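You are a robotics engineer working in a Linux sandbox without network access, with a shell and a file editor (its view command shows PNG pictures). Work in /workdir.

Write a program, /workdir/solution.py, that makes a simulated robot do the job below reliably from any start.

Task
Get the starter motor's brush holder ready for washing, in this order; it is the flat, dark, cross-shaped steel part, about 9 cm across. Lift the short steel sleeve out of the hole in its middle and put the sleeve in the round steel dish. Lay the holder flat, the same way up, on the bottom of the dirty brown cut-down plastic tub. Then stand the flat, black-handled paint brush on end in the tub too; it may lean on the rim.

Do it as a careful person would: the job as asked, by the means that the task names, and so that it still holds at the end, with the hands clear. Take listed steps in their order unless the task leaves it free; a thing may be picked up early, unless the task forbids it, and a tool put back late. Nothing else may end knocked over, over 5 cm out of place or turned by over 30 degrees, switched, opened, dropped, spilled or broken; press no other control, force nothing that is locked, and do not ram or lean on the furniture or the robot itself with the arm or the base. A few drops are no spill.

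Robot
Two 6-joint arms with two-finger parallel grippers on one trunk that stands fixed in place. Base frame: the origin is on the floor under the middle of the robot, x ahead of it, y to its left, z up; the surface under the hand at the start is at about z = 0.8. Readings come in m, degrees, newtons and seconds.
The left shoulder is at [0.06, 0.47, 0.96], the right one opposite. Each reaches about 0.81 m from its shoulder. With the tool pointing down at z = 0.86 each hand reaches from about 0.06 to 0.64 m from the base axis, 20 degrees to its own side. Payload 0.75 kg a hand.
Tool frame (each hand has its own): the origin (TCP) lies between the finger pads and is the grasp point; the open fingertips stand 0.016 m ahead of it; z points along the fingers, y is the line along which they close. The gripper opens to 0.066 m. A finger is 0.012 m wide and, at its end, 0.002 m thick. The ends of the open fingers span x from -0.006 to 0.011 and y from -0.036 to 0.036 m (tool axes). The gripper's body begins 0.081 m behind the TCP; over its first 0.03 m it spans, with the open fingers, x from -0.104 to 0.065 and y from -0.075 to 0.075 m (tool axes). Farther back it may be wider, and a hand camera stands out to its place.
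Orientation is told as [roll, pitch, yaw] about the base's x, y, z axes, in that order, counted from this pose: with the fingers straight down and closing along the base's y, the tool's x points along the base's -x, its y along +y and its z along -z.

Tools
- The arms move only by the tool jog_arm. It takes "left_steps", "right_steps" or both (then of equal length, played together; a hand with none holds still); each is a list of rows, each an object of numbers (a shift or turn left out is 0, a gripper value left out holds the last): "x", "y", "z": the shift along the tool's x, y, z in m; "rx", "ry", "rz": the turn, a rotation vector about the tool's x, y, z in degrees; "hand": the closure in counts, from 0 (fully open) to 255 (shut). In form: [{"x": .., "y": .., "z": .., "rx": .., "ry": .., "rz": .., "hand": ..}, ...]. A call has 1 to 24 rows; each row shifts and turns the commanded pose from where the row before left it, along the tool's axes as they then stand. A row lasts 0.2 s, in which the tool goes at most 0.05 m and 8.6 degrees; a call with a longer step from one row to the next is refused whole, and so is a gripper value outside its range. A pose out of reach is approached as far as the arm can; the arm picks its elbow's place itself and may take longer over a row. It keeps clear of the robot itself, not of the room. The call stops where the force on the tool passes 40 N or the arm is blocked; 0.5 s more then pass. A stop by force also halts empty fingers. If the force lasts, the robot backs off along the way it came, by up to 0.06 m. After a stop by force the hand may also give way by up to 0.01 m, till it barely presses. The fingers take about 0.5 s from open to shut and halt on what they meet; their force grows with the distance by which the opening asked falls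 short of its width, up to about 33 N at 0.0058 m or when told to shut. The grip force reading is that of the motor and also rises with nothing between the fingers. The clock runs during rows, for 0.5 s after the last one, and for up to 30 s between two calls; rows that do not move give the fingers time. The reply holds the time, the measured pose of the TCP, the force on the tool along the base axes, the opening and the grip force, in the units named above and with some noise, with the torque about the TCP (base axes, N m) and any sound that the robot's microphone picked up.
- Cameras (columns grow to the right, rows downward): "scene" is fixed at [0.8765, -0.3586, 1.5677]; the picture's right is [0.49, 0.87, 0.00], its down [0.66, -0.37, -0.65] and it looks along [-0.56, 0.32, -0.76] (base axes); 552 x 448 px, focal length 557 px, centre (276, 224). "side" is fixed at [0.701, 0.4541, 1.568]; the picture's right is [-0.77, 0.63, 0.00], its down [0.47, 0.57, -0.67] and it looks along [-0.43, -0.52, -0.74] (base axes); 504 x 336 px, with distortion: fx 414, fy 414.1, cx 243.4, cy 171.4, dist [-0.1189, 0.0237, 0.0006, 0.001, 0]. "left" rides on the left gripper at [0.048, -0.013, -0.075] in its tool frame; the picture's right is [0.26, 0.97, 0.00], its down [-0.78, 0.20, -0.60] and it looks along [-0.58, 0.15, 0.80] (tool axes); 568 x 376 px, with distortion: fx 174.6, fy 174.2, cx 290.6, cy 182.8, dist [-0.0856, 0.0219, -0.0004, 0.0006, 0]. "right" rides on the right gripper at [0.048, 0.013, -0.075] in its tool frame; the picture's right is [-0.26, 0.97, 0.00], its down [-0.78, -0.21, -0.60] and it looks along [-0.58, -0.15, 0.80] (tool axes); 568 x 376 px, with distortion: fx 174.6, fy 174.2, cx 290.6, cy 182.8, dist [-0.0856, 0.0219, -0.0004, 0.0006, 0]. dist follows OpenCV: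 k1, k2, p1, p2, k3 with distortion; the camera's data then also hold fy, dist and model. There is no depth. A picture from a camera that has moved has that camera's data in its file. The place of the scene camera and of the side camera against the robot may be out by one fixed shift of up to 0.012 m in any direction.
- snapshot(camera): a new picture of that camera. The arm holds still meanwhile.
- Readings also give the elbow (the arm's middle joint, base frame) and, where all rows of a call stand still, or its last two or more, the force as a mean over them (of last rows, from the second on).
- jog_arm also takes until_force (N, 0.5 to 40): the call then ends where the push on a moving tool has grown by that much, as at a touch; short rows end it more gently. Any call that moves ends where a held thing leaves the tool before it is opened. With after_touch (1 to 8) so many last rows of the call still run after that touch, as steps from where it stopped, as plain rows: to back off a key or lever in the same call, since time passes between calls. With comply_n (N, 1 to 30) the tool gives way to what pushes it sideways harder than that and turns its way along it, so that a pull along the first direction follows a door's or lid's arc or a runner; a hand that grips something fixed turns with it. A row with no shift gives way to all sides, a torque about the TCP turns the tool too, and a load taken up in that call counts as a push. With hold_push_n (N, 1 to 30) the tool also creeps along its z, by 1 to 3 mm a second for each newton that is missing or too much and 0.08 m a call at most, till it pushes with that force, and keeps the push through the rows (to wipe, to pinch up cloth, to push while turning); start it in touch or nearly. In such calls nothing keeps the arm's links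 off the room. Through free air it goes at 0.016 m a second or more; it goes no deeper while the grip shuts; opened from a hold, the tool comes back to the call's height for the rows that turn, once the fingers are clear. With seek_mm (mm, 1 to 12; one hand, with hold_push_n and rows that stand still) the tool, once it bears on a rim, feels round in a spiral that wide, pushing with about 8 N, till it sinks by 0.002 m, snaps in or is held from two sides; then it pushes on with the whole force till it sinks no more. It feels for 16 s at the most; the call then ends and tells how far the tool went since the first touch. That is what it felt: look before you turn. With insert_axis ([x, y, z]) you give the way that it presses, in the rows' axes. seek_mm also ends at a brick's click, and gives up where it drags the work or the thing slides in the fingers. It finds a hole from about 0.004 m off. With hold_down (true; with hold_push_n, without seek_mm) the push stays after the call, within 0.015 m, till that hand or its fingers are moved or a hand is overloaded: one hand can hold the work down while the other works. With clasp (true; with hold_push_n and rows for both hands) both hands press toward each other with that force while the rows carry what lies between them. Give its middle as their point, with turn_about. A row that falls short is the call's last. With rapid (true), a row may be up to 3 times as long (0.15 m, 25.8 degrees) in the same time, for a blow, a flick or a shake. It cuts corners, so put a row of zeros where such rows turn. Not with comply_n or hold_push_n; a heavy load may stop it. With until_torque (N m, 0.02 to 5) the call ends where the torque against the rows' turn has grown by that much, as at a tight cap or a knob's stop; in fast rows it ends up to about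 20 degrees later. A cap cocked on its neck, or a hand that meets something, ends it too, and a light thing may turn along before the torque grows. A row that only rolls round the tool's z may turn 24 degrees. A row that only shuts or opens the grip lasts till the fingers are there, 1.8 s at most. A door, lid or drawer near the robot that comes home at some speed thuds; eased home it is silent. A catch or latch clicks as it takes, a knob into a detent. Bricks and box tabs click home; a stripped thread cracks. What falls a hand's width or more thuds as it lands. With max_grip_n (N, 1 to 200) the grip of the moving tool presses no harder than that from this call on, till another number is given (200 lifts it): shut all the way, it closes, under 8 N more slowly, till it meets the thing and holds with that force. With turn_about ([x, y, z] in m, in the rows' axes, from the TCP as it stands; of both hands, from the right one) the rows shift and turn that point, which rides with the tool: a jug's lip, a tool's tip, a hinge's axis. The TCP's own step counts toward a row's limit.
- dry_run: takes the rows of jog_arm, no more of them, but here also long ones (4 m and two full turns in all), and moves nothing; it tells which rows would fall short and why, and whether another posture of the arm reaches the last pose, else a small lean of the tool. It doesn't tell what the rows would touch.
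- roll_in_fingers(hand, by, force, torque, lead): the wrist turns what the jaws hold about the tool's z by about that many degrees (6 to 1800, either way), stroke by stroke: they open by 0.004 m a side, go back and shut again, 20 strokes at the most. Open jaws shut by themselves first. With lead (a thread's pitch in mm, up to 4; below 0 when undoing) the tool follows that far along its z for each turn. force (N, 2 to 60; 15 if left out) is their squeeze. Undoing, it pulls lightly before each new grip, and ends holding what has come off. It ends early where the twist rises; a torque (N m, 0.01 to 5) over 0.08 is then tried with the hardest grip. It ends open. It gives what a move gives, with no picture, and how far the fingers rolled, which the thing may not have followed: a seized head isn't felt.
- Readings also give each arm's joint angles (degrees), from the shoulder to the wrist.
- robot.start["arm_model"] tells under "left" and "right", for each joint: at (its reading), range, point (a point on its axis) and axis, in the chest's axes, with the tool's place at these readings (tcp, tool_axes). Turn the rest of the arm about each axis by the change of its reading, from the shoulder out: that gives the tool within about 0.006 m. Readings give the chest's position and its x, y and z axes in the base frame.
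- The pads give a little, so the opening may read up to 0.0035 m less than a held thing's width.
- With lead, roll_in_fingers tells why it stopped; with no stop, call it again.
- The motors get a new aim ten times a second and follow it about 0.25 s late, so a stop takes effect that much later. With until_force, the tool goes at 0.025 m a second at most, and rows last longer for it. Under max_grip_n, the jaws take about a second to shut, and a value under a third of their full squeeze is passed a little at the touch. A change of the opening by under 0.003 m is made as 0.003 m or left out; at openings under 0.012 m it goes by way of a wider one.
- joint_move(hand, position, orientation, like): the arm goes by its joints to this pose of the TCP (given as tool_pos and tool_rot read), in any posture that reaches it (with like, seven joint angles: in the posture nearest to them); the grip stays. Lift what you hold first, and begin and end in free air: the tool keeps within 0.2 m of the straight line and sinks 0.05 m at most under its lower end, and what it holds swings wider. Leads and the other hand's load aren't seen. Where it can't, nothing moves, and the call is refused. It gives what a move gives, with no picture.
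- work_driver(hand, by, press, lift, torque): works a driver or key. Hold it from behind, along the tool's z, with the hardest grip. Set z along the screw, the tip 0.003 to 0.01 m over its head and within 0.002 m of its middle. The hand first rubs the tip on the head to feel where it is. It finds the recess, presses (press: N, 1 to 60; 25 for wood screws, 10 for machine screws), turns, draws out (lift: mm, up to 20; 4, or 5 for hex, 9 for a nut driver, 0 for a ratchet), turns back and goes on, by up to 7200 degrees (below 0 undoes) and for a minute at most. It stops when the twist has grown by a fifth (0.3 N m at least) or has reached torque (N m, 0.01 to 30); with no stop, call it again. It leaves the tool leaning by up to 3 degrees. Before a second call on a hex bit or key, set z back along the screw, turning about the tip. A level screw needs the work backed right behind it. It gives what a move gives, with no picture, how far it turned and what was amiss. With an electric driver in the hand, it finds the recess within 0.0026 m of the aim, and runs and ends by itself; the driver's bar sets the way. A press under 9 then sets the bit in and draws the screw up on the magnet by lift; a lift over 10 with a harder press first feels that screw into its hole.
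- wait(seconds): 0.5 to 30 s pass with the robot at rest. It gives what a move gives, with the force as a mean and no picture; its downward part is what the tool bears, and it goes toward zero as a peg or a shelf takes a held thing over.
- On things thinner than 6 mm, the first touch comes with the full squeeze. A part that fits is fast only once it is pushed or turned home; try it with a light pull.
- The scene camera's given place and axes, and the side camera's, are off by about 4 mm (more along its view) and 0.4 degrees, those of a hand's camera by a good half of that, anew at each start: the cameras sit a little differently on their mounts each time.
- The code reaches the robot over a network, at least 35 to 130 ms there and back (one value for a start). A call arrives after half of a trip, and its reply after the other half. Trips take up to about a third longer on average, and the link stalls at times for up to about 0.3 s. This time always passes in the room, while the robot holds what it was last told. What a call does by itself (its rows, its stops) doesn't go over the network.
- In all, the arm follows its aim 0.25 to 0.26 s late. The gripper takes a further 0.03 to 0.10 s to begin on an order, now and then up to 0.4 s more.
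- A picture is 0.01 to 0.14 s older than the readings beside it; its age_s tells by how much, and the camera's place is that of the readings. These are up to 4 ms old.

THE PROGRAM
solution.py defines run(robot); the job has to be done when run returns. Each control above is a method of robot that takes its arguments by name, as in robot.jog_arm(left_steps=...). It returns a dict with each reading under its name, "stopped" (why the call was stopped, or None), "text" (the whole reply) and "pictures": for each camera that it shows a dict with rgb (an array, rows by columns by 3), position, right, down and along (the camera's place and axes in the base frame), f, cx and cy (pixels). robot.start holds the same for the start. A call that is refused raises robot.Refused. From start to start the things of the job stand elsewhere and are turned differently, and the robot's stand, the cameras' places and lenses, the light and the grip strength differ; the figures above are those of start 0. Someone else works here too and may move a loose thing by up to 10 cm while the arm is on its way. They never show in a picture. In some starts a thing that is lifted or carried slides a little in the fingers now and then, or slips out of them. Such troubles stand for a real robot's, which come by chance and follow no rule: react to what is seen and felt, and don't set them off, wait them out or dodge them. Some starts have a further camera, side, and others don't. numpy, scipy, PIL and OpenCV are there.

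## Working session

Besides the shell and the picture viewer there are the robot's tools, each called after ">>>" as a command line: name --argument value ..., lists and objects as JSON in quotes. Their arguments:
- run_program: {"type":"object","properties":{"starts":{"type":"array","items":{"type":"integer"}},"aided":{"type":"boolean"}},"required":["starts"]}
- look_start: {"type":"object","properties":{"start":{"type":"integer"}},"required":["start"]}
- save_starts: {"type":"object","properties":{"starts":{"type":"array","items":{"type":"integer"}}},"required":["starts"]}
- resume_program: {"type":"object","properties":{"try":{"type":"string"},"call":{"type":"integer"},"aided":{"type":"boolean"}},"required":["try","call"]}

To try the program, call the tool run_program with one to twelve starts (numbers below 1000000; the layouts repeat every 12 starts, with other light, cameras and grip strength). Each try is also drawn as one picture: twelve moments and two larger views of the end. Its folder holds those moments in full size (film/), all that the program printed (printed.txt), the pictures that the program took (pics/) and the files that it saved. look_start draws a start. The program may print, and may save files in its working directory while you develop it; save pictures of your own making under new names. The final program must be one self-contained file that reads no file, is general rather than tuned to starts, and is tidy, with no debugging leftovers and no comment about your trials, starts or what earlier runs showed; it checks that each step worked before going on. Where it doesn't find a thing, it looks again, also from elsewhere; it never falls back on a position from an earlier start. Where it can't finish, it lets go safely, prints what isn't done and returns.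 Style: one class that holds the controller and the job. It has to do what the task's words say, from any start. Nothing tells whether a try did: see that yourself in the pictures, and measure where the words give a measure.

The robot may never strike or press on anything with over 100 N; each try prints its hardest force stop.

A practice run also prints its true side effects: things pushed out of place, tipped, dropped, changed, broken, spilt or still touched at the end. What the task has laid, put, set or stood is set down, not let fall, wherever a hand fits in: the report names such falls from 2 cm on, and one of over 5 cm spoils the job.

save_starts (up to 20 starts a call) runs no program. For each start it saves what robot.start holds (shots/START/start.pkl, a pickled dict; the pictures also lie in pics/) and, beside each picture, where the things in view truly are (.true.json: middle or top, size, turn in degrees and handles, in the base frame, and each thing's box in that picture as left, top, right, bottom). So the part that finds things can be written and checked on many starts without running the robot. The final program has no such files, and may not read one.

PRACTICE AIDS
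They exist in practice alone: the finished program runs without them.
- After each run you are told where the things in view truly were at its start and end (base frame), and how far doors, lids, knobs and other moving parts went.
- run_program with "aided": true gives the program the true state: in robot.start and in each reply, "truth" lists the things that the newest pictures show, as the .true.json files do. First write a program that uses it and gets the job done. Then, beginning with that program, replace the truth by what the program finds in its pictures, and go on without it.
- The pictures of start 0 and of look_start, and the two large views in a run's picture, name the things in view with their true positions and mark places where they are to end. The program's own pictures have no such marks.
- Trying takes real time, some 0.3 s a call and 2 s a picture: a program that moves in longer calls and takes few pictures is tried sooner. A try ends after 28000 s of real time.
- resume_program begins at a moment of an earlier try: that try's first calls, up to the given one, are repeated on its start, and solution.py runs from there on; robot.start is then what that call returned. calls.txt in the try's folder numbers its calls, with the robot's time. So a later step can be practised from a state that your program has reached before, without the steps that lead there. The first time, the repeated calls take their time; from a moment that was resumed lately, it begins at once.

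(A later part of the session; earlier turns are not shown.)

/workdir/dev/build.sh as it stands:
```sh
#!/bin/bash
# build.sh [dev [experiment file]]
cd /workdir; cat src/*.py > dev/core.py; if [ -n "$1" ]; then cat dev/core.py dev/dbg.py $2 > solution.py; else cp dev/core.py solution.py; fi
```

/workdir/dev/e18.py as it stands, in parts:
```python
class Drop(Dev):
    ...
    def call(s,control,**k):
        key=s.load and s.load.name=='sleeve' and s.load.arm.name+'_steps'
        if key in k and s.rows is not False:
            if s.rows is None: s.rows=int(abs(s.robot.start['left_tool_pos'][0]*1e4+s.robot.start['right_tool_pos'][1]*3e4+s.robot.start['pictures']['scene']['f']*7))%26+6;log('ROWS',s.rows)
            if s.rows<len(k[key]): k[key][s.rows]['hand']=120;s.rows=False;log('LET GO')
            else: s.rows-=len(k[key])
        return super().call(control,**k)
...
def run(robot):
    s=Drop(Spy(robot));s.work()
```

>>> run_program --starts '[110,111,112,113,114,115,116,117]' --aided true

```text
start 110: the program ran to its end; ended at 350 s after 205 calls; force stops 2, the hardest at 40 N; side effects: brush holder tipped; wash tub was pushed out of place; brush holder was dropped, not set down; brush holder doesn't lie flat; brush holder was let fall 6 cm into its place; picture: runs/065_start110/film.png
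truly, at the start (base frame, m): keeper sleeve middle [0.36, -0.1, 0.809], turned -90.0 degrees; dish top [0.332, 0.104, 0.814], turned -26.0 degrees; brush holder middle [0.36, -0.1, 0.806], turned -90.0 degrees; wash tub top [0.5, -0.08, 0.804], turned -90.0 degrees; paint brush middle [0.349, -0.359, 0.806], turned 153.0 degrees; cut-down tub middle [0.5, -0.08, 0.837], turned -90.0 degrees; steel parts dish middle [0.332, 0.104, 0.821], turned -26.0 degrees; scrap of emery cloth middle [0.612, -0.265, 0.806], its own corners [[0.596, -0.222, 0.805], [0.592, -0.307, 0.807], [0.629, -0.308, 0.806], [0.632, -0.224, 0.807]], 94% lying open; carbon brush middle [0.628, -0.358, 0.811], turned -80.0 degrees; carbon brush middle [0.64, -0.322, 0.811], turned 10.0 degrees; solenoid plunger middle [0.672, -0.255, 0.813], turned -80.0 degrees; starter armature middle [0.691, -0.16, 0.834], turned -131.0 degrees; shift fork middle [0.717, -0.138, 0.868], turned to -0.0 degrees (shut 0.0, open 22.0); shaft cap middle [0.734, -0.27, 0.811], turned -90.0 degrees; rubber ring middle [0.722, -0.233, 0.806], turned -90.0 degrees; centre plate middle [0.707, -0.141, 0.839], turned to 0.0 degrees (shut 0.0, open 360.0)
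truly, at the end (base frame, m): keeper sleeve middle [0.333, 0.102, 0.823], turned -31.0 degrees; dish top [0.332, 0.104, 0.814], turned -26.0 degrees; brush holder middle [0.421, -0.062, 0.833], turned -25.0 degrees; wash tub top [0.459, -0.002, 0.804], turned -93.0 degrees; paint brush middle [0.349, -0.359, 0.806], turned 153.0 degrees; cut-down tub middle [0.459, -0.002, 0.837], turned -93.0 degrees; steel parts dish middle [0.332, 0.104, 0.821], turned -26.0 degrees; tester switch middle [0.618, 0.432, 0.824], turned to -17.9 degrees (shut -18.0, open 18.0); spotted rag middle [0.704, 0.09, 0.807], its own corners [[0.602, 0.2, 0.801], [0.603, -0.007, 0.801], [0.802, 0.002, 0.801], [0.811, 0.178, 0.801]], 74% lying open; taped carton middle [0.655, -0.037, 0.818], turned -89.0 degrees; grease tin middle [0.8, 0.33, 0.817], turned -90.0 degrees; grease brush middle [0.803, 0.254, 0.803], turned 2.0 degrees; carbon brush middle [0.628, -0.358, 0.811], turned -80.0 degrees; scrap of emery cloth middle [0.612, -0.265, 0.806], its own corners [[0.596, -0.222, 0.805], [0.592, -0.307, 0.807], [0.629, -0.308, 0.806], [0.632, -0.224, 0.807]], 94% lying open; carbon brush middle [0.64, -0.322, 0.811], turned 10.0 degrees
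truly, parts that move: shift fork turns from 0 (shut) to 22 (open) degrees: -0 at the start, -0 to -0 on the way, -0 at the end; centre plate turns from 0 (shut) to 360 (open) degrees: 0 at the start, 0 to 0 on the way, 0 at the end; tester switch turns from -18 (shut) to 18 (open) degrees: -17.9 at the start, -17.9 to -17.9 on the way, -17.9 at the end; drive pinion slides from 0 (shut) to 15 (open) mm: -0 at the start, -0 to -0 on the way, -0 at the end; growler switch turns from -18 (shut) to 18 (open) degrees: -17.9 at the start, -17.9 to -17.9 on the way, -17.9 at the end
Setback: the holder slipped out of the fingers.
Setback: the holder was not found.
Setback: the holder was not found.
Setback: the left arm was stopped: stopped in row 8 (left hand): the force on the tool passed its limit at 40 N (the readings are from after the stop); the commanded pose is now the measured one.
Setback: the holder was not found.
Setback: the left arm was stopped: stopped in row 3 (left hand): the force on the tool passed its limit at 40 N (the readings are from after the stop); the commanded pose is now the measured one.
Setback: the holder was not found.
Setback: the holder was not found.
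Not done: the holder is not in its place in the tub.
Not done: the brush is not in its place in the tub.
HOLDER [0.421, -0.062, 0.833] 75

start 111: the program ran to its end; ended at 137 s after 76 calls; force stops 0; side effects: none; picture: runs/065_start111/film.png
truly, at the start (base frame, m): keeper sleeve middle [0.36, -0.05, 0.809], turned -90.0 degrees; dish top [0.436, 0.213, 0.814], turned 16.0 degrees; brush holder middle [0.36, -0.05, 0.806], turned -90.0 degrees; wash tub top [0.5, -0.03, 0.804], turned -90.0 degrees; paint brush middle [0.313, -0.278, 0.806], turned -156.0 degrees; cut-down tub middle [0.5, -0.03, 0.837], turned -90.0 degrees; steel parts dish middle [0.436, 0.213, 0.821], turned 16.0 degrees; scrap of emery cloth middle [0.612, -0.215, 0.806], its own corners [[0.596, -0.172, 0.805], [0.592, -0.257, 0.807], [0.629, -0.258, 0.806], [0.632, -0.174, 0.807]], 94% lying open; carbon brush middle [0.64, -0.272, 0.811], turned 10.0 degrees; starter armature middle [0.691, -0.11, 0.834], turned -131.0 degrees; carbon brush middle [0.628, -0.308, 0.811], turned -80.0 degrees; solenoid plunger middle [0.672, -0.205, 0.813], turned -80.0 degrees
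truly, at the end (base frame, m): keeper sleeve middle [0.435, 0.212, 0.823], turned -58.0 degrees; dish top [0.436, 0.213, 0.814], turned 16.0 degrees; brush holder middle [0.51, -0.026, 0.81], turned -63.0 degrees; wash tub top [0.5, -0.03, 0.804], turned -90.0 degrees; paint brush middle [0.313, -0.278, 0.806], turned -156.0 degrees; cut-down tub middle [0.5, -0.03, 0.837], turned -90.0 degrees; taped carton middle [0.655, 0.013, 0.818], turned -89.0 degrees; starter armature middle [0.691, -0.11, 0.834], turned -131.0 degrees; shift fork middle [0.717, -0.089, 0.868], turned to -0.0 degrees (shut 0.0, open 22.0); centre plate middle [0.707, -0.091, 0.839], turned to 0.0 degrees (shut 0.0, open 360.0); scrap of emery cloth middle [0.612, -0.215, 0.806], its own corners [[0.596, -0.172, 0.805], [0.592, -0.257, 0.807], [0.629, -0.258, 0.806], [0.632, -0.174, 0.807]], 94% lying open; drive pinion middle [0.727, -0.068, 0.834], slid to -0.0 (shut 0.0, open 0.015); steel parts dish middle [0.436, 0.213, 0.821], turned 16.0 degrees; solenoid plunger middle [0.672, -0.205, 0.813], turned -80.0 degrees; brush spring middle [0.645, -0.24, 0.809], turned 20.0 degrees; spring coil middle [0.65, -0.238, 0.809], slid to 0.0 (shut 0.0, open 0.005)
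truly, parts that move: centre plate turns from 0 (shut) to 360 (open) degrees: 0 at the start, 0 to 0 on the way, 0 at the end; shift fork turns from 0 (shut) to 22 (open) degrees: -0 at the start, -0 to -0 on the way, -0 at the end; drive pinion slides from 0 (shut) to 15 (open) mm: -0 at the start, -0 to -0 on the way, -0 at the end; tester switch turns from -18 (shut) to 18 (open) degrees: -17.9 at the start, -17.9 to -17.9 on the way, -17.9 at the end; spring coil slides from 0 (shut) to 5 (open) mm: 0 at the start, 0 to 0 on the way, 0 at the end
Setback: the holder slipped out of the fingers.
HOLDER [0.51, -0.026, 0.811] 1

start 112: the program ran to its end; ended at 137 s after 70 calls; force stops 0; side effects: none; picture: runs/065_start112/film.png
truly, at the start (base frame, m): keeper sleeve middle [0.41, 0.0, 0.809], turned -90.0 degrees; dish top [0.383, 0.245, 0.814], turned 50.0 degrees; brush holder middle [0.41, 0.0, 0.806], turned -90.0 degrees; paint brush middle [0.496, -0.145, 0.806], turned -24.0 degrees; cut-down tub middle [0.55, 0.02, 0.837], turned -90.0 degrees; steel parts dish middle [0.383, 0.245, 0.821], turned 50.0 degrees
truly, at the end (base frame, m): keeper sleeve middle [0.383, 0.244, 0.823], turned -57.0 degrees; dish top [0.383, 0.245, 0.814], turned 50.0 degrees; brush holder middle [0.561, 0.014, 0.81], turned -119.0 degrees; wash tub top [0.55, 0.02, 0.804], turned -90.0 degrees; paint brush middle [0.496, -0.145, 0.806], turned -24.0 degrees; cut-down tub middle [0.55, 0.02, 0.837], turned -90.0 degrees; taped carton middle [0.705, 0.063, 0.818], turned -89.0 degrees; starter armature middle [0.741, -0.06, 0.834], turned -131.0 degrees; shift fork middle [0.767, -0.038, 0.868], turned to -0.0 degrees (shut 0.0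, open 22.0); centre plate middle [0.757, -0.041, 0.839], turned to 0.0 degrees (shut 0.0, open 360.0); scrap of emery cloth middle [0.662, -0.165, 0.806], its own corners [[0.646, -0.122, 0.805], [0.642, -0.207, 0.807], [0.679, -0.208, 0.806], [0.682, -0.124, 0.807]], 94% lying open; drive pinion middle [0.777, -0.017, 0.834], slid to -0.0 (shut 0.0, open 0.015); solenoid plunger middle [0.722, -0.155, 0.813], turned -80.0 degrees; brush spring middle [0.695, -0.19, 0.809], turned 20.0 degrees; steel parts dish middle [0.383, 0.245, 0.821], turned 50.0 degrees; spring coil middle [0.705, -0.186, 0.809], slid to 0.0 (shut 0.0, open 0.005)
truly, parts that move: centre plate turns from 0 (shut) to 360 (open) degrees: 0 at the start, 0 to 0 on the way, 0 at the end; shift fork turns from 0 (shut) to 22 (open) degrees: -0 at the start, -0 to -0 on the way, -0 at the end; drive pinion slides from 0 (shut) to 15 (open) mm: -0 at the start, -0 to -0 on the way, -0 at the end; spring coil slides from 0 (shut) to 5 (open) mm: 0 at the start, 0 to 0 on the way, 0 at the end
Setback: the holder slipped out of the fingers.
HOLDER [0.561, 0.014, 0.81] 0

start 113: the program ran to its end; ended at 133 s after 75 calls; force stops 0; side effects: none; picture: runs/065_start113/film.png
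truly, at the start (base frame, m): keeper sleeve middle [0.36, -0.1, 0.809], turned -90.0 degrees; dish top [0.352, 0.123, 0.814], turned -78.0 degrees; brush holder middle [0.36, -0.1, 0.806], turned -90.0 degrees; wash tub top [0.5, -0.08, 0.804], turned -90.0 degrees; paint brush middle [0.441, -0.352, 0.806], turned 62.0 degrees; cut-down tub middle [0.5, -0.08, 0.837], turned -90.0 degrees; steel parts dish middle [0.352, 0.123, 0.821], turned -78.0 degrees
truly, at the end (base frame, m): keeper sleeve middle [0.352, 0.121, 0.823], turned -79.0 degrees; dish top [0.352, 0.123, 0.814], turned -78.0 degrees; brush holder middle [0.512, -0.068, 0.81], turned -70.0 degrees; wash tub top [0.503, -0.077, 0.804], turned -89.0 degrees; paint brush middle [0.441, -0.352, 0.806], turned 62.0 degrees; cut-down tub middle [0.503, -0.077, 0.837], turned -89.0 degrees; taped carton middle [0.655, -0.037, 0.818], turned -89.0 degrees; starter armature middle [0.691, -0.16, 0.834], turned -131.0 degrees; shift fork middle [0.717, -0.138, 0.868], turned to -0.0 degrees (shut 0.0, open 22.0); centre plate middle [0.707, -0.141, 0.839], turned to 0.0 degrees (shut 0.0, open 360.0); scrap of emery cloth middle [0.612, -0.265, 0.806], its own corners [[0.596, -0.222, 0.805], [0.592, -0.307, 0.807], [0.629, -0.308, 0.806], [0.632, -0.224, 0.807]], 94% lying open; drive pinion middle [0.727, -0.117, 0.834], slid to -0.0 (shut 0.0, open 0.015); steel parts dish middle [0.352, 0.123, 0.821], turned -78.0 degrees; solenoid plunger middle [0.672, -0.255, 0.813], turned -80.0 degrees; brush spring middle [0.645, -0.29, 0.809], turned 20.0 degrees; spring coil middle [0.65, -0.288, 0.809], slid to 0.0 (shut 0.0, open 0.005)
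truly, parts that move: centre plate turns from 0 (shut) to 360 (open) degrees: 0 at the start, 0 to 0 on the way, 0 at the end; shift fork turns from 0 (shut) to 22 (open) degrees: -0 at the start, -0 to -0 on the way, -0 at the end; drive pinion slides from 0 (shut) to 15 (open) mm: -0 at the start, -0 to -0 on the way, -0 at the end; tester switch turns from -18 (shut) to 18 (open) degrees: -17.9 at the start, -17.9 to -17.9 on the way, -17.9 at the end; spring coil slides from 0 (shut) to 5 (open) mm: 0 at the start, 0 to 0 on the way, 0 at the end
Setback: the holder slipped out of the fingers.
Setback: the holder has been moved.
HOLDER [0.512, -0.068, 0.81] 0

start 114: the program ran to its end; ended at 174 s after 95 calls; force stops 0; side effects: none; picture: runs/065_start114/film.png
truly, at the start (base frame, m): keeper sleeve middle [0.36, -0.05, 0.809], turned -90.0 degrees; dish top [0.34, 0.155, 0.814], turned 54.0 degrees; brush holder middle [0.36, -0.05, 0.806], turned -90.0 degrees; wash tub top [0.5, -0.03, 0.804], turned -90.0 degrees; paint brush middle [0.361, -0.272, 0.806], turned 32.0 degrees; cut-down tub middle [0.5, -0.03, 0.837], turned -90.0 degrees; steel parts dish middle [0.34, 0.155, 0.821], turned 54.0 degrees; scrap of emery cloth middle [0.612, -0.215, 0.806], its own corners [[0.596, -0.172, 0.805], [0.592, -0.257, 0.807], [0.629, -0.258, 0.806], [0.632, -0.174, 0.807]], 94% lying open; starter armature middle [0.691, -0.11, 0.834], turned -131.0 degrees; taped carton middle [0.655, 0.013, 0.818], turned -89.0 degrees; carbon brush middle [0.64, -0.272, 0.811], turned 10.0 degrees; carbon brush middle [0.628, -0.308, 0.811], turned -80.0 degrees; solenoid plunger middle [0.672, -0.205, 0.813], turned -80.0 degrees;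 shift fork middle [0.717, -0.088, 0.868], turned to -0.0 degrees (shut 0.0, open 22.0); centre plate middle [0.707, -0.091, 0.839], turned to 0.0 degrees (shut 0.0, open 360.0)
truly, at the end (base frame, m): keeper sleeve middle [0.339, 0.155, 0.823], turned -81.0 degrees; dish top [0.34, 0.155, 0.814], turned 54.0 degrees; brush holder middle [0.499, -0.019, 0.81], turned 65.0 degrees; wash tub top [0.5, -0.03, 0.804], turned -90.0 degrees; paint brush middle [0.361, -0.272, 0.806], turned 32.0 degrees; cut-down tub middle [0.5, -0.03, 0.837], turned -90.0 degrees; taped carton middle [0.655, 0.013, 0.818], turned -89.0 degrees; starter armature middle [0.691, -0.11, 0.834], turned -131.0 degrees; shift fork middle [0.717, -0.088, 0.868], turned to -0.0 degrees (shut 0.0, open 22.0); centre plate middle [0.707, -0.091, 0.839], turned to 0.0 degrees (shut 0.0, open 360.0); scrap of emery cloth middle [0.612, -0.215, 0.806], its own corners [[0.596, -0.172, 0.805], [0.592, -0.257, 0.807], [0.629, -0.258, 0.806], [0.632, -0.174, 0.807]], 94% lying open; drive pinion middle [0.727, -0.067, 0.834], slid to -0.0 (shut 0.0, open 0.015); solenoid plunger middle [0.672, -0.205, 0.813], turned -80.0 degrees; brush spring middle [0.645, -0.24, 0.809], turned 20.0 degrees; steel parts dish middle [0.34, 0.155, 0.821], turned 54.0 degrees; spring coil middle [0.65, -0.238, 0.809], slid to 0.0 (shut 0.0, open 0.005)
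truly, parts that move: shift fork turns from 0 (shut) to 22 (open) degrees: -0 at the start, -0 to -0 on the way, -0 at the end; centre plate turns from 0 (shut) to 360 (open) degrees: 0 at the start, 0 to 0 on the way, 0 at the end; drive pinion slides from 0 (shut) to 15 (open) mm: -0 at the start, -0 to -0 on the way, -0 at the end; tester switch turns from -18 (shut) to 18 (open) degrees: -17.9 at the start, -17.9 to -17.9 on the way, -17.9 at the end; spring coil slides from 0 (shut) to 5 (open) mm: 0 at the start, 0 to 0 on the way, 0 at the end
Setback: the holder slipped out of the fingers.
Setback: the holder had to be turned over.
HOLDER [0.499, -0.019, 0.81] 0

start 115: the program ran to its end; ended at 131 s after 76 calls; force stops 0; side effects: none; picture: runs/065_start115/film.png
truly, at the start (base frame, m): keeper sleeve middle [0.36, -0.1, 0.809], turned -90.0 degrees; dish top [0.393, 0.114, 0.814], turned 24.0 degrees; brush holder middle [0.36, -0.1, 0.806], turned -90.0 degrees; wash tub top [0.5, -0.08, 0.804], turned -90.0 degrees; paint brush middle [0.372, -0.276, 0.806], turned -81.0 degrees; cut-down tub middle [0.5, -0.08, 0.837], turned -90.0 degrees; steel parts dish middle [0.393, 0.114, 0.821], turned 24.0 degrees
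truly, at the end (base frame, m): keeper sleeve middle [0.395, 0.116, 0.823], turned -73.0 degrees; dish top [0.393, 0.114, 0.814], turned 24.0 degrees; brush holder middle [0.509, -0.068, 0.81], turned -72.0 degrees; wash tub top [0.5, -0.079, 0.804], turned -89.0 degrees; paint brush middle [0.372, -0.276, 0.806], turned -81.0 degrees; cut-down tub middle [0.5, -0.079, 0.837], turned -89.0 degrees; taped carton middle [0.655, -0.037, 0.818], turned -89.0 degrees; starter armature middle [0.691, -0.16, 0.834], turned -131.0 degrees; shift fork middle [0.717, -0.138, 0.868], turned to -0.0 degrees (shut 0.0, open 22.0); centre plate middle [0.707, -0.141, 0.839], turned to 0.0 degrees (shut 0.0, open 360.0); scrap of emery cloth middle [0.612, -0.265, 0.806], its own corners [[0.596, -0.222, 0.805], [0.592, -0.307, 0.807], [0.629, -0.308, 0.806], [0.632, -0.224, 0.807]], 94% lying open; steel parts dish middle [0.393, 0.114, 0.821], turned 24.0 degrees; drive pinion middle [0.727, -0.117, 0.834], slid to -0.0 (shut 0.0, open 0.015); solenoid plunger middle [0.672, -0.255, 0.813], turned -80.0 degrees; brush spring middle [0.645, -0.29, 0.809], turned 20.0 degrees; spring coil middle [0.65, -0.288, 0.809], slid to 0.0 (shut 0.0, open 0.005)
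truly, parts that move: centre plate turns from 0 (shut) to 360 (open) degrees: 0 at the start, 0 to 0 on the way, 0 at the end; shift fork turns from 0 (shut) to 22 (open) degrees: -0 at the start, -0 to -0 on the way, -0 at the end; drive pinion slides from 0 (shut) to 15 (open) mm: -0 at the start, -0 to -0 on the way, -0 at the end; spring coil slides from 0 (shut) to 5 (open) mm: 0 at the start, 0 to 0 on the way, 0 at the end
Setback: the holder slipped out of the fingers.
Setback: the holder has been moved.
HOLDER [0.509, -0.068, 0.81] 0

start 116: the program ran to its end; ended at 114 s after 67 calls; force stops 0; side effects: none; picture: runs/065_start116/film.png
truly, at the start (base frame, m): keeper sleeve middle [0.46, 0.0, 0.809], turned -90.0 degrees; dish top [0.525, 0.21, 0.814], turned -122.0 degrees; brush holder middle [0.46, 0.0, 0.806], turned -90.0 degrees; wash tub top [0.584, -0.056, 0.804], turned -9.0 degrees; paint brush middle [0.469, -0.269, 0.806], turned -174.0 degrees; cut-down tub middle [0.584, -0.056, 0.837], turned -9.0 degrees; steel parts dish middle [0.525, 0.21, 0.821], turned -122.0 degrees; scrap of emery cloth middle [0.712, -0.165, 0.806], its own corners [[0.696, -0.122, 0.805], [0.692, -0.207, 0.807], [0.729, -0.208, 0.806], [0.732, -0.124, 0.807]], 94% lying open
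truly, at the end (base frame, m): keeper sleeve middle [0.525, 0.21, 0.823], turned -56.0 degrees; dish top [0.525, 0.21, 0.814], turned -122.0 degrees; brush holder middle [0.593, -0.05, 0.81], turned -61.0 degrees; wash tub top [0.584, -0.056, 0.804], turned -9.0 degrees; paint brush middle [0.469, -0.269, 0.806], turned -174.0 degrees; cut-down tub middle [0.584, -0.056, 0.837], turned -9.0 degrees; scrap of emery cloth middle [0.712, -0.165, 0.806], its own corners [[0.696, -0.122, 0.805], [0.692, -0.207, 0.807], [0.729, -0.208, 0.806], [0.732, -0.124, 0.807]], 94% lying open; starter armature middle [0.791, -0.06, 0.834], turned -131.0 degrees; brush spring middle [0.745, -0.19, 0.809], turned 20.0 degrees; spring coil middle [0.75, -0.188, 0.809], slid to 0.0 (shut 0.0, open 0.005); taped carton middle [0.755, 0.063, 0.818], turned -89.0 degrees; spring coil middle [0.755, -0.186, 0.809], slid to 0.0 (shut 0.0, open 0.005); centre plate middle [0.807, -0.041, 0.839], turned to 0.0 degrees (shut 0.0, open 360.0); shift fork middle [0.817, -0.039, 0.868], turned to -0.0 degrees (shut 0.0, open 22.0); solenoid plunger middle [0.772, -0.155, 0.813], turned -80.0 degrees; carbon brush middle [0.74, -0.222, 0.811], turned 10.0 degrees
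truly, parts that move: centre plate turns from 0 (shut) to 360 (open) degrees: 0 at the start, 0 to 0 on the way, 0 at the end; shift fork turns from 0 (shut) to 22 (open) degrees: -0 at the start, -0 to -0 on the way, -0 at the end; drive pinion slides from 0 (shut) to 15 (open) mm: -0 at the start, -0 to -0 on the way, -0 at the end; spring coil slides from 0 (shut) to 5 (open) mm: 0 at the start, 0 to 0 on the way, 0 at the end
Setback: the holder slipped out of the fingers.
HOLDER [0.593, -0.05, 0.81] 0

start 117: the program ran to its end; ended at 136 s after 77 calls; force stops 0; side effects: none; picture: runs/065_start117/film.png
truly, at the start (base frame, m): keeper sleeve middle [0.41, -0.05, 0.809], turned -90.0 degrees; dish top [0.517, 0.22, 0.814], turned -38.0 degrees; brush holder middle [0.41, -0.05, 0.806], turned -90.0 degrees; paint brush middle [0.432, -0.306, 0.806], turned -43.0 degrees; cut-down tub middle [0.55, -0.03, 0.837], turned -90.0 degrees; steel parts dish middle [0.517, 0.22, 0.821], turned -38.0 degrees; scrap of emery cloth middle [0.662, -0.215, 0.806], its own corners [[0.646, -0.172, 0.805], [0.642, -0.257, 0.807], [0.679, -0.258, 0.806], [0.682, -0.174, 0.807]], 94% lying open; carbon brush middle [0.678, -0.308, 0.811], turned -80.0 degrees; carbon brush middle [0.69, -0.272, 0.811], turned 10.0 degrees; starter armature middle [0.741, -0.11, 0.834], turned -131.0 degrees; solenoid plunger middle [0.722, -0.205, 0.813], turned -80.0 degrees
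truly, at the end (base frame, m): keeper sleeve middle [0.519, 0.214, 0.823], turned -69.0 degrees; dish top [0.517, 0.22, 0.814], turned -38.0 degrees; brush holder middle [0.555, -0.022, 0.81], turned -54.0 degrees; wash tub top [0.549, -0.029, 0.804], turned -90.0 degrees; paint brush middle [0.432, -0.306, 0.806], turned -43.0 degrees; cut-down tub middle [0.549, -0.029, 0.837], turned -90.0 degrees; taped carton middle [0.705, 0.013, 0.818], turned -89.0 degrees; starter armature middle [0.741, -0.11, 0.834], turned -131.0 degrees; shift fork middle [0.767, -0.089, 0.868], turned to -0.0 degrees (shut 0.0, open 22.0); centre plate middle [0.757, -0.091, 0.839], turned to 0.0 degrees (shut 0.0, open 360.0); scrap of emery cloth middle [0.662, -0.215, 0.806], its own corners [[0.646, -0.172, 0.805], [0.642, -0.257, 0.807], [0.679, -0.258, 0.806], [0.682, -0.174, 0.807]], 94% lying open; drive pinion middle [0.777, -0.068, 0.834], slid to -0.0 (shut 0.0, open 0.015); steel parts dish middle [0.517, 0.22, 0.821], turned -38.0 degrees; solenoid plunger middle [0.722, -0.205, 0.813], turned -80.0 degrees; brush spring middle [0.695, -0.24, 0.809], turned 20.0 degrees; spring coil middle [0.705, -0.236, 0.809], slid to 0.0 (shut 0.0, open 0.005)
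truly, parts that move: centre plate turns from 0 (shut) to 360 (open) degrees: 0 at the start, 0 to 0 on the way, 0 at the end; shift fork turns from 0 (shut) to 22 (open) degrees: -0 at the start, -0 to -0 on the way, -0 at the end; drive pinion slides from 0 (shut) to 15 (open) mm: -0 at the start, -0 to -0 on the way, -0 at the end; tester switch turns from -18 (shut) to 18 (open) degrees: -17.9 at the start, -17.9 to -17.9 on the way, -17.9 at the end; growler switch turns from -18 (shut) to 18 (open) degrees: -17.9 at the start, -17.9 to -17.9 on the way, -17.9 at the end; spring coil slides from 0 (shut) to 5 (open) mm: 0 at the start, 0 to 0 on the way, 0 at the end
Setback: the holder slipped out of the fingers.
HOLDER [0.555, -0.022, 0.81] 0
```

```bash
cd /workdir && sed -n '/LET GO/,$p' runs/065_start110/log.txt | grep -v "look\|find upturned\|find holder rall\|ATTEMPT" | cut -c1-128 | awk '/TRUE|SETBACK|PLACED/{if(p!="")print p; print; p=""; n=1; next} {if(n>0){print;n--}else p=$0}' | head -70
```

```text
LET GO
         TRUE holder [0.421, -0.062, 0.833] yaw -25.0 tilt 75 z [0.781, 0.885]
         TRUE tub [0.459, -0.002, 0.837] yaw -93.0 tilt 0 z [0.8, 0.874]
 34 swing    r t62 at [508. -80. 905.] err [ 0.1 -1.8 -0.5] [-0.  0.  0.] q [  45.   33.   72.  -14.   52. -148.] F [-16.6, -14.
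SETBACK the holder slipped out of the fingers
 35 swing    r t64 at [504. -90. 906.] err [-0.8  2.3  2.2] [ 0.1  0.1 -0.5] q [  40.   38.   60.    2.   68. -139.] F [-21.7, -
      find holder r0.051 0.75 [418.7 -47.2 800.8] yaw -31.5 slope 8.2 next [0.7] 0.0s
   PLACED holder False
 41 swing    r t75 at [ 439. -100.  950.] err [-0.8  0.3  1.6] [-0.3 -0.3  0. ] q [42. 26. 73.  6. 67. 68.] F [19.3, 15.8, 2.9] 
 63 swing    l t108 at [423. 244. 950.] err [-1.7 -0.2 -0.1] [0.4 0.1 0.1] q [32. 15. 88. -1. 76. 47.] F [-15.9, 9.8, -5.2] w 0.
SETBACK the holder was not found
 65 swing    l t111 at [451.   3. 907.] err [ 1.3 -1.2  2.4] [-0.  -0.1 -0. ] q [48. 48. 42.  6. 77. 75.] F [-13.8, 16.2, -2.1] 
      find holder r0.051 0.68 [415.6 -46.9 815.7] yaw -45.8 slope 4.7 next [0.65] 0.0s
   PLACED holder False
 73 swing    l t128 at [434. -52. 942.] err [ 1.4 -0.8 -0.9] [-0.1  0.1 -0.3] q [ 54.  35.  66.  -1.  44. 143.] F [16.9, -22.9, 
 95 swing    l t163 at [424. 244. 948.] err [-0.5  0.  -1.7] [ 0.3  0.3 -0.1] q [32. 15. 88. -1. 76. 47.] F [-14.4, 9.7, -4.3] w
SETBACK the holder was not found
 97 swing    l t166 at [450.   6. 905.] err [ 1.6 -1.8  0.5] [ 0.2 -0.4  0.1] q [48. 47. 45.  5. 76. 75.] F [-20.6, 24.2, -4.6] 
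101 swing    l t172 at [445.  -9. 904.] err [ -6.5 -18.2  -1.2] [  2.6  -0.7 150.8] q [ 54.  52.  35. -10.  82. 116.] F [14.3, -
SETBACK the left arm was stopped: stopped in row 8 (left hand): the force on the tool passed its limit at 40 N (the readings are
102 swing    l t173 at [442.  -4. 914.] err [-3.4 -3.9  9.3] [ 1.  -0.2 -0.2] q [ 52.  45.  47.  -3.  74. 111.] F [19.5, -27.2, 
      find holder r0.051 0.61 [403.4 -57.2 787.9] yaw -17.7 slope 4.5 next [0.6, 0.6] 0.0s
   PLACED holder False
109 swing    r t188 at [ 452. -120.  944.] err [ 2.2  1.3 -4.4] [-0.4  0.  -0.1] q [ 47.  28.  70. -12.  73. -69.] F [17.3, 20.0
131 swing    l t222 at [422. 246. 955.] err [-2.4  1.9  4.5] [ 0.2 -0.2 -0.6] q [32. 14. 88. -1. 77. 48.] F [-15.2, 9.8, -5.0] w
SETBACK the holder was not found
133 swing    l t226 at [448.   4. 911.] err [-0.7  1.1  5.9] [ 0.4 -0.6 -0.3] q [48. 46. 45.  5. 76. 76.] F [-14.1, 16.8, -1.8] 
      find holder r0.051 0.71 [415.8 -47.6 821.2] yaw -44.2 slope 6.0 next [0.65] 0.0s
   PLACED holder False
141 swing    l t242 at [446. -13. 916.] err [ 13.3  37.9 -26.6] [ -8.  -24.4   2.5] q [ 55.  52.  32. -10.  84. 143.] F [-19.2, 
SETBACK the left arm was stopped: stopped in row 3 (left hand): the force on the tool passed its limit at 40 N (the readings are
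142 swing    l t245 at [441.  -4. 896.] err [-5.  -4.6 -8.9] [-0.9 -0.7  0.5] q [ 52.  47.  45.  -3.  75. 110.] F [22.0, -28.6, 
      find holder r0.051 0.56 [423.3 -47.6 808.5] yaw -48.0 slope 1.2 next [0.54] 0.0s
   PLACED holder False
149 swing    r t259 at [ 457. -119.  941.] err [ 7.1  2.2 -7. ] [-0.3 -0.1 -0.5] q [ 46.  29.  69. -12.  73. -69.] F [17.6, 19.9
171 swing    l t293 at [423. 244. 946.] err [-1.1  0.6 -3.7] [-0.5  0.1  0.1] q [32. 16. 88. -2. 76. 48.] F [-15.7, 10.1, -4.6] 
SETBACK the holder was not found
173 swing    l t297 at [450.   4. 901.] err [ 2.2  1.2 -4.1] [-0.6 -0.2  0.1] q [48. 48. 43.  5. 77. 75.] F [-20.7, 22.9, -2.8] 
      find holder r0.051 0.64 [416.3 -22.1 799.4] yaw 30.3 slope 4.0 next [0.57, 0.54] 0.1s
   PLACED holder False
181 swing    l t314 at [430. -50. 939.] err [-2.2  1.3 -3.5] [-0.4 -0.5  0.1] q [ 55.  34.  67.  -2.  44. 143.] F [16.2, -22.7, 
203 swing    l t349 at [423. 245. 950.] err [-1.1  0.9 -0.1] [-0.   0.1  0.1] q [32. 15. 88. -1. 76. 47.] F [-14.5, 10.7, -5.3] 
SETBACK the holder was not found
```

View /workdir/runs/065_start110/film.png

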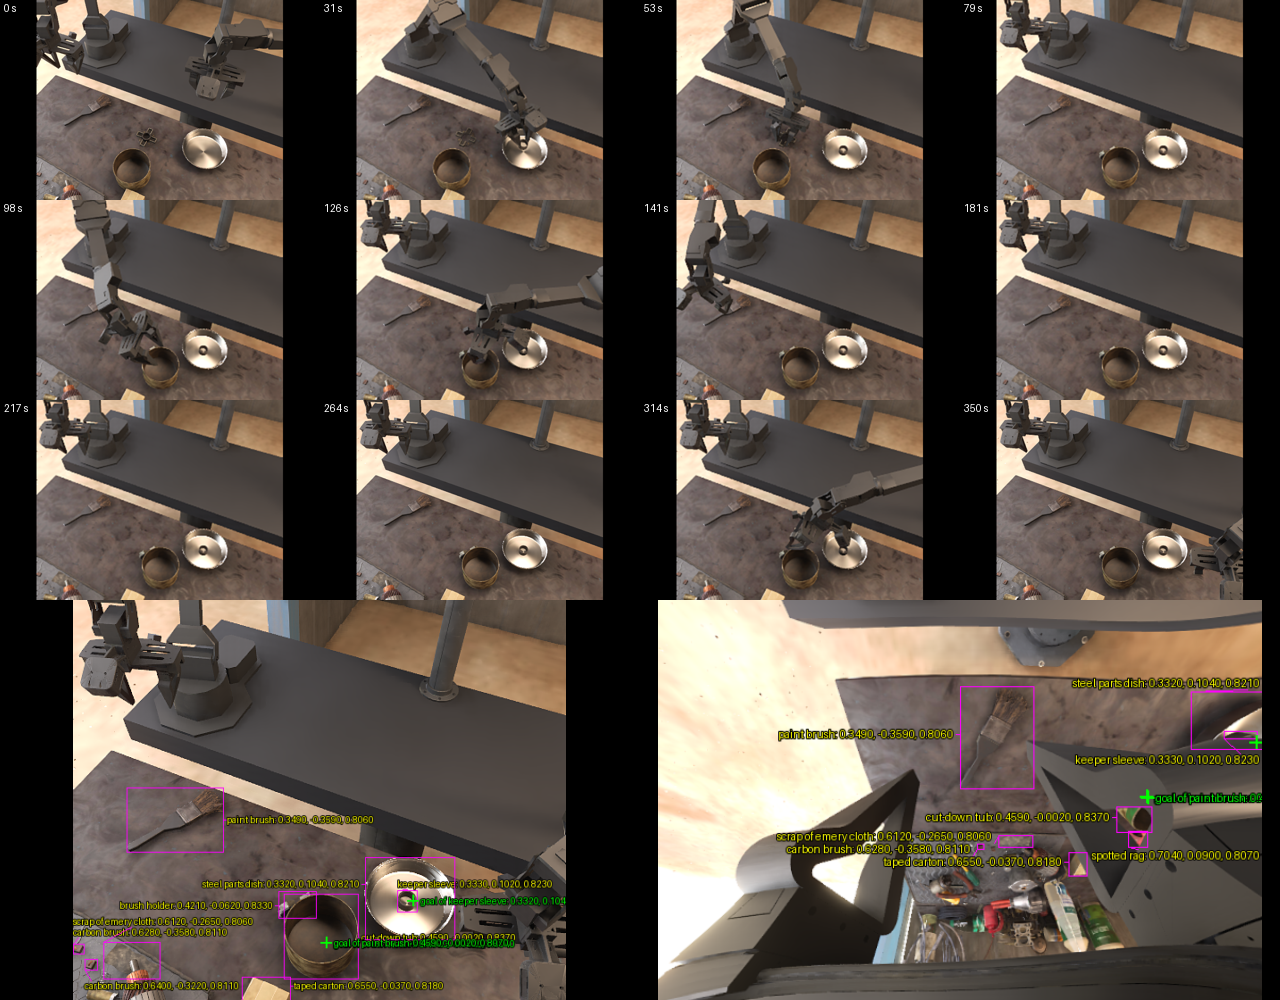

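```bash
cd /workdir && sed -i "s/))%26+6;/))%10+6;/" dev/e18.py && sed -i "s/^    s=Drop(Spy(robot));s.work()/    s=Drop(Spy(robot));s.work();s.look('scene');t=s.robot.TR['sleeve'];print('SLEEVE',t['centre'],t['tilt'])/" dev/e18.py && dev/build.sh dev dev/e18.py
```

```text
(no output)
```

>>> run_program --starts '[103,105,107,108,109,111]' --aided true

```text
start 103: the program ran to its end; ended at 80 s after 44 calls; force stops 0; side effects: none; picture: runs/066_start103/film.png
truly, at the start (base frame, m): keeper sleeve middle [0.36, -0.1, 0.809], turned -90.0 degrees; dish top [0.393, 0.114, 0.814], turned 24.0 degrees; brush holder middle [0.36, -0.1, 0.806], turned -90.0 degrees; wash tub top [0.5, -0.08, 0.804], turned -90.0 degrees; paint brush middle [0.372, -0.276, 0.806], turned -81.0 degrees; cut-down tub middle [0.5, -0.08, 0.837], turned -90.0 degrees; steel parts dish middle [0.393, 0.114, 0.821], turned 24.0 degrees; scrap of emery cloth middle [0.612, -0.265, 0.806], its own corners [[0.596, -0.222, 0.805], [0.592, -0.307, 0.807], [0.629, -0.308, 0.806], [0.632, -0.224, 0.807]], 94% lying open; taped carton middle [0.655, -0.037, 0.818], turned -89.0 degrees
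truly, at the end (base frame, m): keeper sleeve middle [0.392, 0.119, 0.823], turned 16.0 degrees; dish top [0.393, 0.114, 0.814], turned 24.0 degrees; brush holder middle [0.363, -0.099, 0.806], turned -89.0 degrees; wash tub top [0.5, -0.08, 0.804], turned -90.0 degrees; paint brush middle [0.372, -0.276, 0.806], turned -81.0 degrees; cut-down tub middle [0.5, -0.08, 0.837], turned -90.0 degrees; steel parts dish middle [0.393, 0.114, 0.821], turned 24.0 degrees; taped carton middle [0.655, -0.037, 0.818], turned -89.0 degrees; spotted rag middle [0.704, 0.09, 0.807], its own corners [[0.602, 0.2, 0.801], [0.603, -0.007, 0.801], [0.802, 0.002, 0.801], [0.811, 0.178, 0.801]], 74% lying open; tester switch middle [0.618, 0.432, 0.824], turned to -17.9 degrees (shut -18.0, open 18.0); centre plate middle [0.707, -0.141, 0.839], turned to 0.0 degrees (shut 0.0, open 360.0); starter armature middle [0.691, -0.16, 0.834], turned -131.0 degrees; shift fork middle [0.717, -0.138, 0.868], turned to -0.0 degrees (shut 0.0, open 22.0); drive pinion middle [0.727, -0.117, 0.834], slid to -0.0 (shut 0.0, open 0.015); scrap of emery cloth middle [0.612, -0.265, 0.806], its own corners [[0.596, -0.222, 0.805], [0.592, -0.307, 0.807], [0.629, -0.308, 0.806], [0.632, -0.224, 0.807]], 94% lying open
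truly, parts that move: centre plate turns from 0 (shut) to 360 (open) degrees: 0 at the start, 0 to 0 on the way, 0 at the end; shift fork turns from 0 (shut) to 22 (open) degrees: -0 at the start, -0 to -0 on the way, -0 at the end; drive pinion slides from 0 (shut) to 15 (open) mm: -0 at the start, -0 to -0 on the way, -0 at the end; spring coil slides from 0 (shut) to 5 (open) mm: 0 at the start, 0 to 0 on the way, 0 at the end; tester switch turns from -18 (shut) to 18 (open) degrees: -17.9 at the start, -17.9 to -17.9 on the way, -17.9 at the end
Setback: the sleeve slipped out of the fingers.
SLEEVE [0.392, 0.119, 0.823] 0

start 105: the program ran to its end; ended at 77 s after 44 calls; force stops 0; side effects: none; picture: runs/066_start105/film.png
truly, at the start (base frame, m): keeper sleeve middle [0.41, -0.05, 0.809], turned -90.0 degrees; dish top [0.517, 0.22, 0.814], turned -38.0 degrees; brush holder middle [0.41, -0.05, 0.806], turned -90.0 degrees; wash tub top [0.55, -0.03, 0.804], turned -90.0 degrees; paint brush middle [0.432, -0.306, 0.806], turned -42.0 degrees; cut-down tub middle [0.55, -0.03, 0.837], turned -90.0 degrees; steel parts dish middle [0.517, 0.22, 0.821], turned -38.0 degrees
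truly, at the end (base frame, m): keeper sleeve middle [0.518, 0.218, 0.823], turned -59.0 degrees; dish top [0.517, 0.22, 0.814], turned -38.0 degrees; brush holder middle [0.409, -0.049, 0.806], turned -91.0 degrees; wash tub top [0.55, -0.03, 0.804], turned -90.0 degrees; paint brush middle [0.432, -0.306, 0.806], turned -42.0 degrees; cut-down tub middle [0.55, -0.03, 0.837], turned -90.0 degrees; steel parts dish middle [0.517, 0.22, 0.821], turned -38.0 degrees; spotted rag middle [0.754, 0.14, 0.807], its own corners [[0.652, 0.25, 0.801], [0.653, 0.043, 0.801], [0.852, 0.052, 0.801], [0.861, 0.228, 0.801]], 74% lying open; taped carton middle [0.705, 0.013, 0.818], turned -89.0 degrees; tester switch middle [0.668, 0.482, 0.824], turned to -17.9 degrees (shut -18.0, open 18.0); grease brush middle [0.853, 0.304, 0.803], turned 2.0 degrees; grease tin middle [0.85, 0.38, 0.817], turned -90.0 degrees; drive pinion middle [0.777, -0.067, 0.834], slid to -0.0 (shut 0.0, open 0.015); centre plate middle [0.757, -0.091, 0.839], turned to 0.0 degrees (shut 0.0, open 360.0); shift fork middle [0.767, -0.088, 0.868], turned to -0.0 degrees (shut 0.0, open 22.0); starter armature middle [0.741, -0.11, 0.834], turned -131.0 degrees
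truly, parts that move: centre plate turns from 0 (shut) to 360 (open) degrees: 0 at the start, 0 to 0 on the way, 0 at the end; shift fork turns from 0 (shut) to 22 (open) degrees: -0 at the start, -0 to -0 on the way, -0 at the end; drive pinion slides from 0 (shut) to 15 (open) mm: -0 at the start, -0 to -0 on the way, -0 at the end; tester switch turns from -18 (shut) to 18 (open) degrees: -17.9 at the start, -17.9 to -17.9 on the way, -17.9 at the end
Setback: the sleeve slipped out of the fingers.
SLEEVE [0.518, 0.218, 0.823] 0

start 107: the program ran to its end; ended at 72 s after 42 calls; force stops 0; side effects: none; picture: runs/066_start107/film.png
truly, at the start (base frame, m): keeper sleeve middle [0.41, 0.0, 0.809], turned -90.0 degrees; dish top [0.345, 0.269, 0.814], turned 178.0 degrees; brush holder middle [0.41, 0.0, 0.806], turned -90.0 degrees; wash tub top [0.55, 0.02, 0.804], turned -90.0 degrees; paint brush middle [0.386, -0.168, 0.806], turned -55.0 degrees; cut-down tub middle [0.55, 0.02, 0.837], turned -90.0 degrees; steel parts dish middle [0.345, 0.269, 0.821], turned 178.0 degrees
truly, at the end (base frame, m): keeper sleeve middle [0.344, 0.267, 0.823], turned -82.0 degrees; dish top [0.345, 0.269, 0.814], turned 178.0 degrees; brush holder middle [0.411, 0.003, 0.806], turned -90.0 degrees; wash tub top [0.55, 0.02, 0.804], turned -90.0 degrees; paint brush middle [0.386, -0.168, 0.806], turned -55.0 degrees; cut-down tub middle [0.55, 0.02, 0.837], turned -90.0 degrees; steel parts dish middle [0.345, 0.269, 0.821], turned 178.0 degrees; tester switch middle [0.668, 0.532, 0.824], turned to -17.9 degrees (shut -18.0, open 18.0); taped carton middle [0.705, 0.063, 0.818], turned -89.0 degrees; spotted rag middle [0.754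, 0.19, 0.807], its own corners [[0.652, 0.3, 0.801], [0.653, 0.093, 0.801], [0.852, 0.102, 0.801], [0.861, 0.278, 0.801]], 74% lying open
truly, parts that move: centre plate turns from 0 (shut) to 360 (open) degrees: 0 at the start, 0 to 0 on the way, 0 at the end; shift fork turns from 0 (shut) to 22 (open) degrees: -0 at the start, -0 to -0 on the way, -0 at the end; drive pinion slides from 0 (shut) to 15 (open) mm: -0 at the start, -0 to -0 on the way, -0 at the end; tester switch turns from -18 (shut) to 18 (open) degrees: -17.9 at the start, -17.9 to -17.9 on the way, -17.9 at the end
Setback: the sleeve slipped out of the fingers.
SLEEVE [0.344, 0.267, 0.823] 0

start 108: the program ran to its end; ended at 115 s after 59 calls; force stops 0; side effects: none; picture: runs/066_start108/film.png
truly, at the start (base frame, m): keeper sleeve middle [0.41, -0.05, 0.809], turned -90.0 degrees; dish top [0.421, 0.183, 0.814], turned -64.0 degrees; brush holder middle [0.41, -0.05, 0.806], turned -90.0 degrees; paint brush middle [0.438, -0.294, 0.806], turned -6.0 degrees; cut-down tub middle [0.55, -0.03, 0.837], turned -90.0 degrees; steel parts dish middle [0.421, 0.183, 0.821], turned -64.0 degrees; scrap of emery cloth middle [0.662, -0.215, 0.806], its own corners [[0.646, -0.172, 0.805], [0.642, -0.257, 0.807], [0.679, -0.258, 0.806], [0.682, -0.174, 0.807]], 94% lying open; carbon brush middle [0.678, -0.308, 0.811], turned -80.0 degrees; carbon brush middle [0.69, -0.272, 0.811], turned 10.0 degrees; starter armature middle [0.741, -0.11, 0.834], turned -131.0 degrees; solenoid plunger middle [0.722, -0.205, 0.813], turned -80.0 degrees
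truly, at the end (base frame, m): keeper sleeve middle [0.423, 0.18, 0.823], turned 15.0 degrees; dish top [0.421, 0.183, 0.814], turned -64.0 degrees; brush holder middle [0.413, -0.048, 0.806], turned -91.0 degrees; paint brush middle [0.438, -0.294, 0.806], turned -6.0 degrees; cut-down tub middle [0.55, -0.03, 0.837], turned -90.0 degrees; steel parts dish middle [0.421, 0.183, 0.821], turned -64.0 degrees; taped carton middle [0.705, 0.013, 0.818], turned -89.0 degrees; spotted rag middle [0.754, 0.14, 0.807], its own corners [[0.652, 0.25, 0.801], [0.653, 0.043, 0.801], [0.852, 0.052, 0.801], [0.861, 0.228, 0.801]], 74% lying open; tester switch middle [0.668, 0.482, 0.824], turned to -17.9 degrees (shut -18.0, open 18.0); centre plate middle [0.757, -0.091, 0.839], turned to 0.0 degrees (shut 0.0, open 360.0); starter armature middle [0.741, -0.11, 0.834], turned -131.0 degrees; shift fork middle [0.767, -0.088, 0.868], turned to -0.0 degrees (shut 0.0, open 22.0); drive pinion middle [0.777, -0.067, 0.834], slid to -0.0 (shut 0.0, open 0.015)
truly, parts that move: centre plate turns from 0 (shut) to 360 (open) degrees: 0 at the start, 0 to 0 on the way, 0 at the end; shift fork turns from 0 (shut) to 22 (open) degrees: -0 at the start, -0 to -0 on the way, -0 at the end; drive pinion slides from 0 (shut) to 15 (open) mm: -0 at the start, -0 to -0 on the way, -0 at the end; tester switch turns from -18 (shut) to 18 (open) degrees: -17.9 at the start, -17.9 to -17.9 on the way, -17.9 at the end
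Setback: the sleeve slipped out of the fingers.
Setback: the sleeve has to be taken in another grasp.
SLEEVE [0.423, 0.18, 0.823] 0

start 109: the program ran to its end; ended at 85 s after 46 calls; force stops 0; side effects: none; picture: runs/066_start109/film.png
truly, at the start (base frame, m): keeper sleeve middle [0.41, -0.1, 0.809], turned -90.0 degrees; dish top [0.46, 0.146, 0.814], turned -27.0 degrees; brush holder middle [0.41, -0.1, 0.806], turned -90.0 degrees; wash tub top [0.532, -0.088, 0.804], turned -91.0 degrees; paint brush middle [0.525, -0.328, 0.806], turned 136.0 degrees; cut-down tub middle [0.532, -0.088, 0.837], turned -91.0 degrees; steel parts dish middle [0.46, 0.146, 0.821], turned -27.0 degrees; scrap of emery cloth middle [0.662, -0.265, 0.806], its own corners [[0.646, -0.222, 0.805], [0.642, -0.307, 0.807], [0.679, -0.308, 0.806], [0.682, -0.224, 0.807]], 94% lying open; carbon brush middle [0.678, -0.358, 0.811], turned -80.0 degrees; carbon brush middle [0.69, -0.322, 0.811], turned 10.0 degrees; starter armature middle [0.741, -0.16, 0.834], turned -131.0 degrees; solenoid plunger middle [0.722, -0.255, 0.813], turned -80.0 degrees; shift fork middle [0.767, -0.138, 0.868], turned to -0.0 degrees (shut 0.0, open 22.0); centre plate middle [0.757, -0.141, 0.839], turned to 0.0 degrees (shut 0.0, open 360.0)
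truly, at the end (base frame, m): keeper sleeve middle [0.46, 0.146, 0.823], turned -76.0 degrees; dish top [0.46, 0.146, 0.814], turned -27.0 degrees; brush holder middle [0.408, -0.097, 0.806], turned -92.0 degrees; wash tub top [0.532, -0.088, 0.804], turned -91.0 degrees; paint brush middle [0.525, -0.328, 0.806], turned 136.0 degrees; cut-down tub middle [0.532, -0.088, 0.837], turned -91.0 degrees; steel parts dish middle [0.46, 0.146, 0.821], turned -27.0 degrees; spotted rag middle [0.754, 0.09, 0.807], its own corners [[0.652, 0.2, 0.801], [0.653, -0.007, 0.801], [0.852, 0.002, 0.801], [0.861, 0.178, 0.801]], 74% lying open; taped carton middle [0.705, -0.037, 0.818], turned -89.0 degrees; centre plate middle [0.757, -0.141, 0.839], turned to 0.0 degrees (shut 0.0, open 360.0); drive pinion middle [0.777, -0.117, 0.834], slid to -0.0 (shut 0.0, open 0.015); shift fork middle [0.767, -0.138, 0.868], turned to -0.0 degrees (shut 0.0, open 22.0); starter armature middle [0.741, -0.16, 0.834], turned -131.0 degrees
truly, parts that move: shift fork turns from 0 (shut) to 22 (open) degrees: -0 at the start, -0 to -0 on the way, -0 at the end; centre plate turns from 0 (shut) to 360 (open) degrees: 0 at the start, 0 to 0 on the way, 0 at the end; drive pinion slides from 0 (shut) to 15 (open) mm: -0 at the start, -0 to -0 on the way, -0 at the end
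Setback: the sleeve slipped out of the fingers.
SLEEVE [0.46, 0.146, 0.823] 0

start 111: the program ran to its end; ended at 75 s after 44 calls; force stops 0; side effects: none; picture: runs/066_start111/film.png
truly, at the start (base frame, m): keeper sleeve middle [0.36, -0.05, 0.809], turned -90.0 degrees; dish top [0.436, 0.213, 0.814], turned 16.0 degrees; brush holder middle [0.36, -0.05, 0.806], turned -90.0 degrees; wash tub top [0.5, -0.03, 0.804], turned -90.0 degrees; paint brush middle [0.313, -0.278, 0.806], turned -156.0 degrees; cut-down tub middle [0.5, -0.03, 0.837], turned -90.0 degrees; steel parts dish middle [0.436, 0.213, 0.821], turned 16.0 degrees; scrap of emery cloth middle [0.612, -0.215, 0.806], its own corners [[0.596, -0.172, 0.805], [0.592, -0.257, 0.807], [0.629, -0.258, 0.806], [0.632, -0.174, 0.807]], 94% lying open; carbon brush middle [0.64, -0.272, 0.811], turned 10.0 degrees; starter armature middle [0.691, -0.11, 0.834], turned -131.0 degrees; carbon brush middle [0.628, -0.308, 0.811], turned -80.0 degrees; solenoid plunger middle [0.672, -0.205, 0.813], turned -80.0 degrees
truly, at the end (base frame, m): keeper sleeve middle [0.436, 0.212, 0.823], turned -54.0 degrees; dish top [0.436, 0.213, 0.814], turned 16.0 degrees; brush holder middle [0.361, -0.05, 0.806], turned -90.0 degrees; wash tub top [0.5, -0.03, 0.804], turned -90.0 degrees; paint brush middle [0.313, -0.278, 0.806], turned -156.0 degrees; cut-down tub middle [0.5, -0.03, 0.837], turned -90.0 degrees; steel parts dish middle [0.436, 0.213, 0.821], turned 16.0 degrees; spotted rag middle [0.704, 0.14, 0.807], its own corners [[0.602, 0.25, 0.801], [0.603, 0.043, 0.801], [0.802, 0.052, 0.801], [0.811, 0.228, 0.801]], 74% lying open; taped carton middle [0.655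, 0.013, 0.818], turned -89.0 degrees; tester switch middle [0.618, 0.482, 0.824], turned to -17.9 degrees (shut -18.0, open 18.0); grease brush middle [0.803, 0.304, 0.803], turned 2.0 degrees; drive pinion middle [0.727, -0.068, 0.834], slid to -0.0 (shut 0.0, open 0.015); centre plate middle [0.707, -0.091, 0.839], turned to 0.0 degrees (shut 0.0, open 360.0); grease tin middle [0.8, 0.38, 0.817], turned -90.0 degrees; shift fork middle [0.717, -0.089, 0.868], turned to -0.0 degrees (shut 0.0, open 22.0); starter armature middle [0.691, -0.11, 0.834], turned -131.0 degrees
truly, parts that move: centre plate turns from 0 (shut) to 360 (open) degrees: 0 at the start, 0 to 0 on the way, 0 at the end; shift fork turns from 0 (shut) to 22 (open) degrees: -0 at the start, -0 to -0 on the way, -0 at the end; drive pinion slides from 0 (shut) to 15 (open) mm: -0 at the start, -0 to -0 on the way, -0 at the end; tester switch turns from -18 (shut) to 18 (open) degrees: -17.9 at the start, -17.9 to -17.9 on the way, -17.9 at the end
Setback: the sleeve slipped out of the fingers.
SLEEVE [0.436, 0.212, 0.823] 0
```

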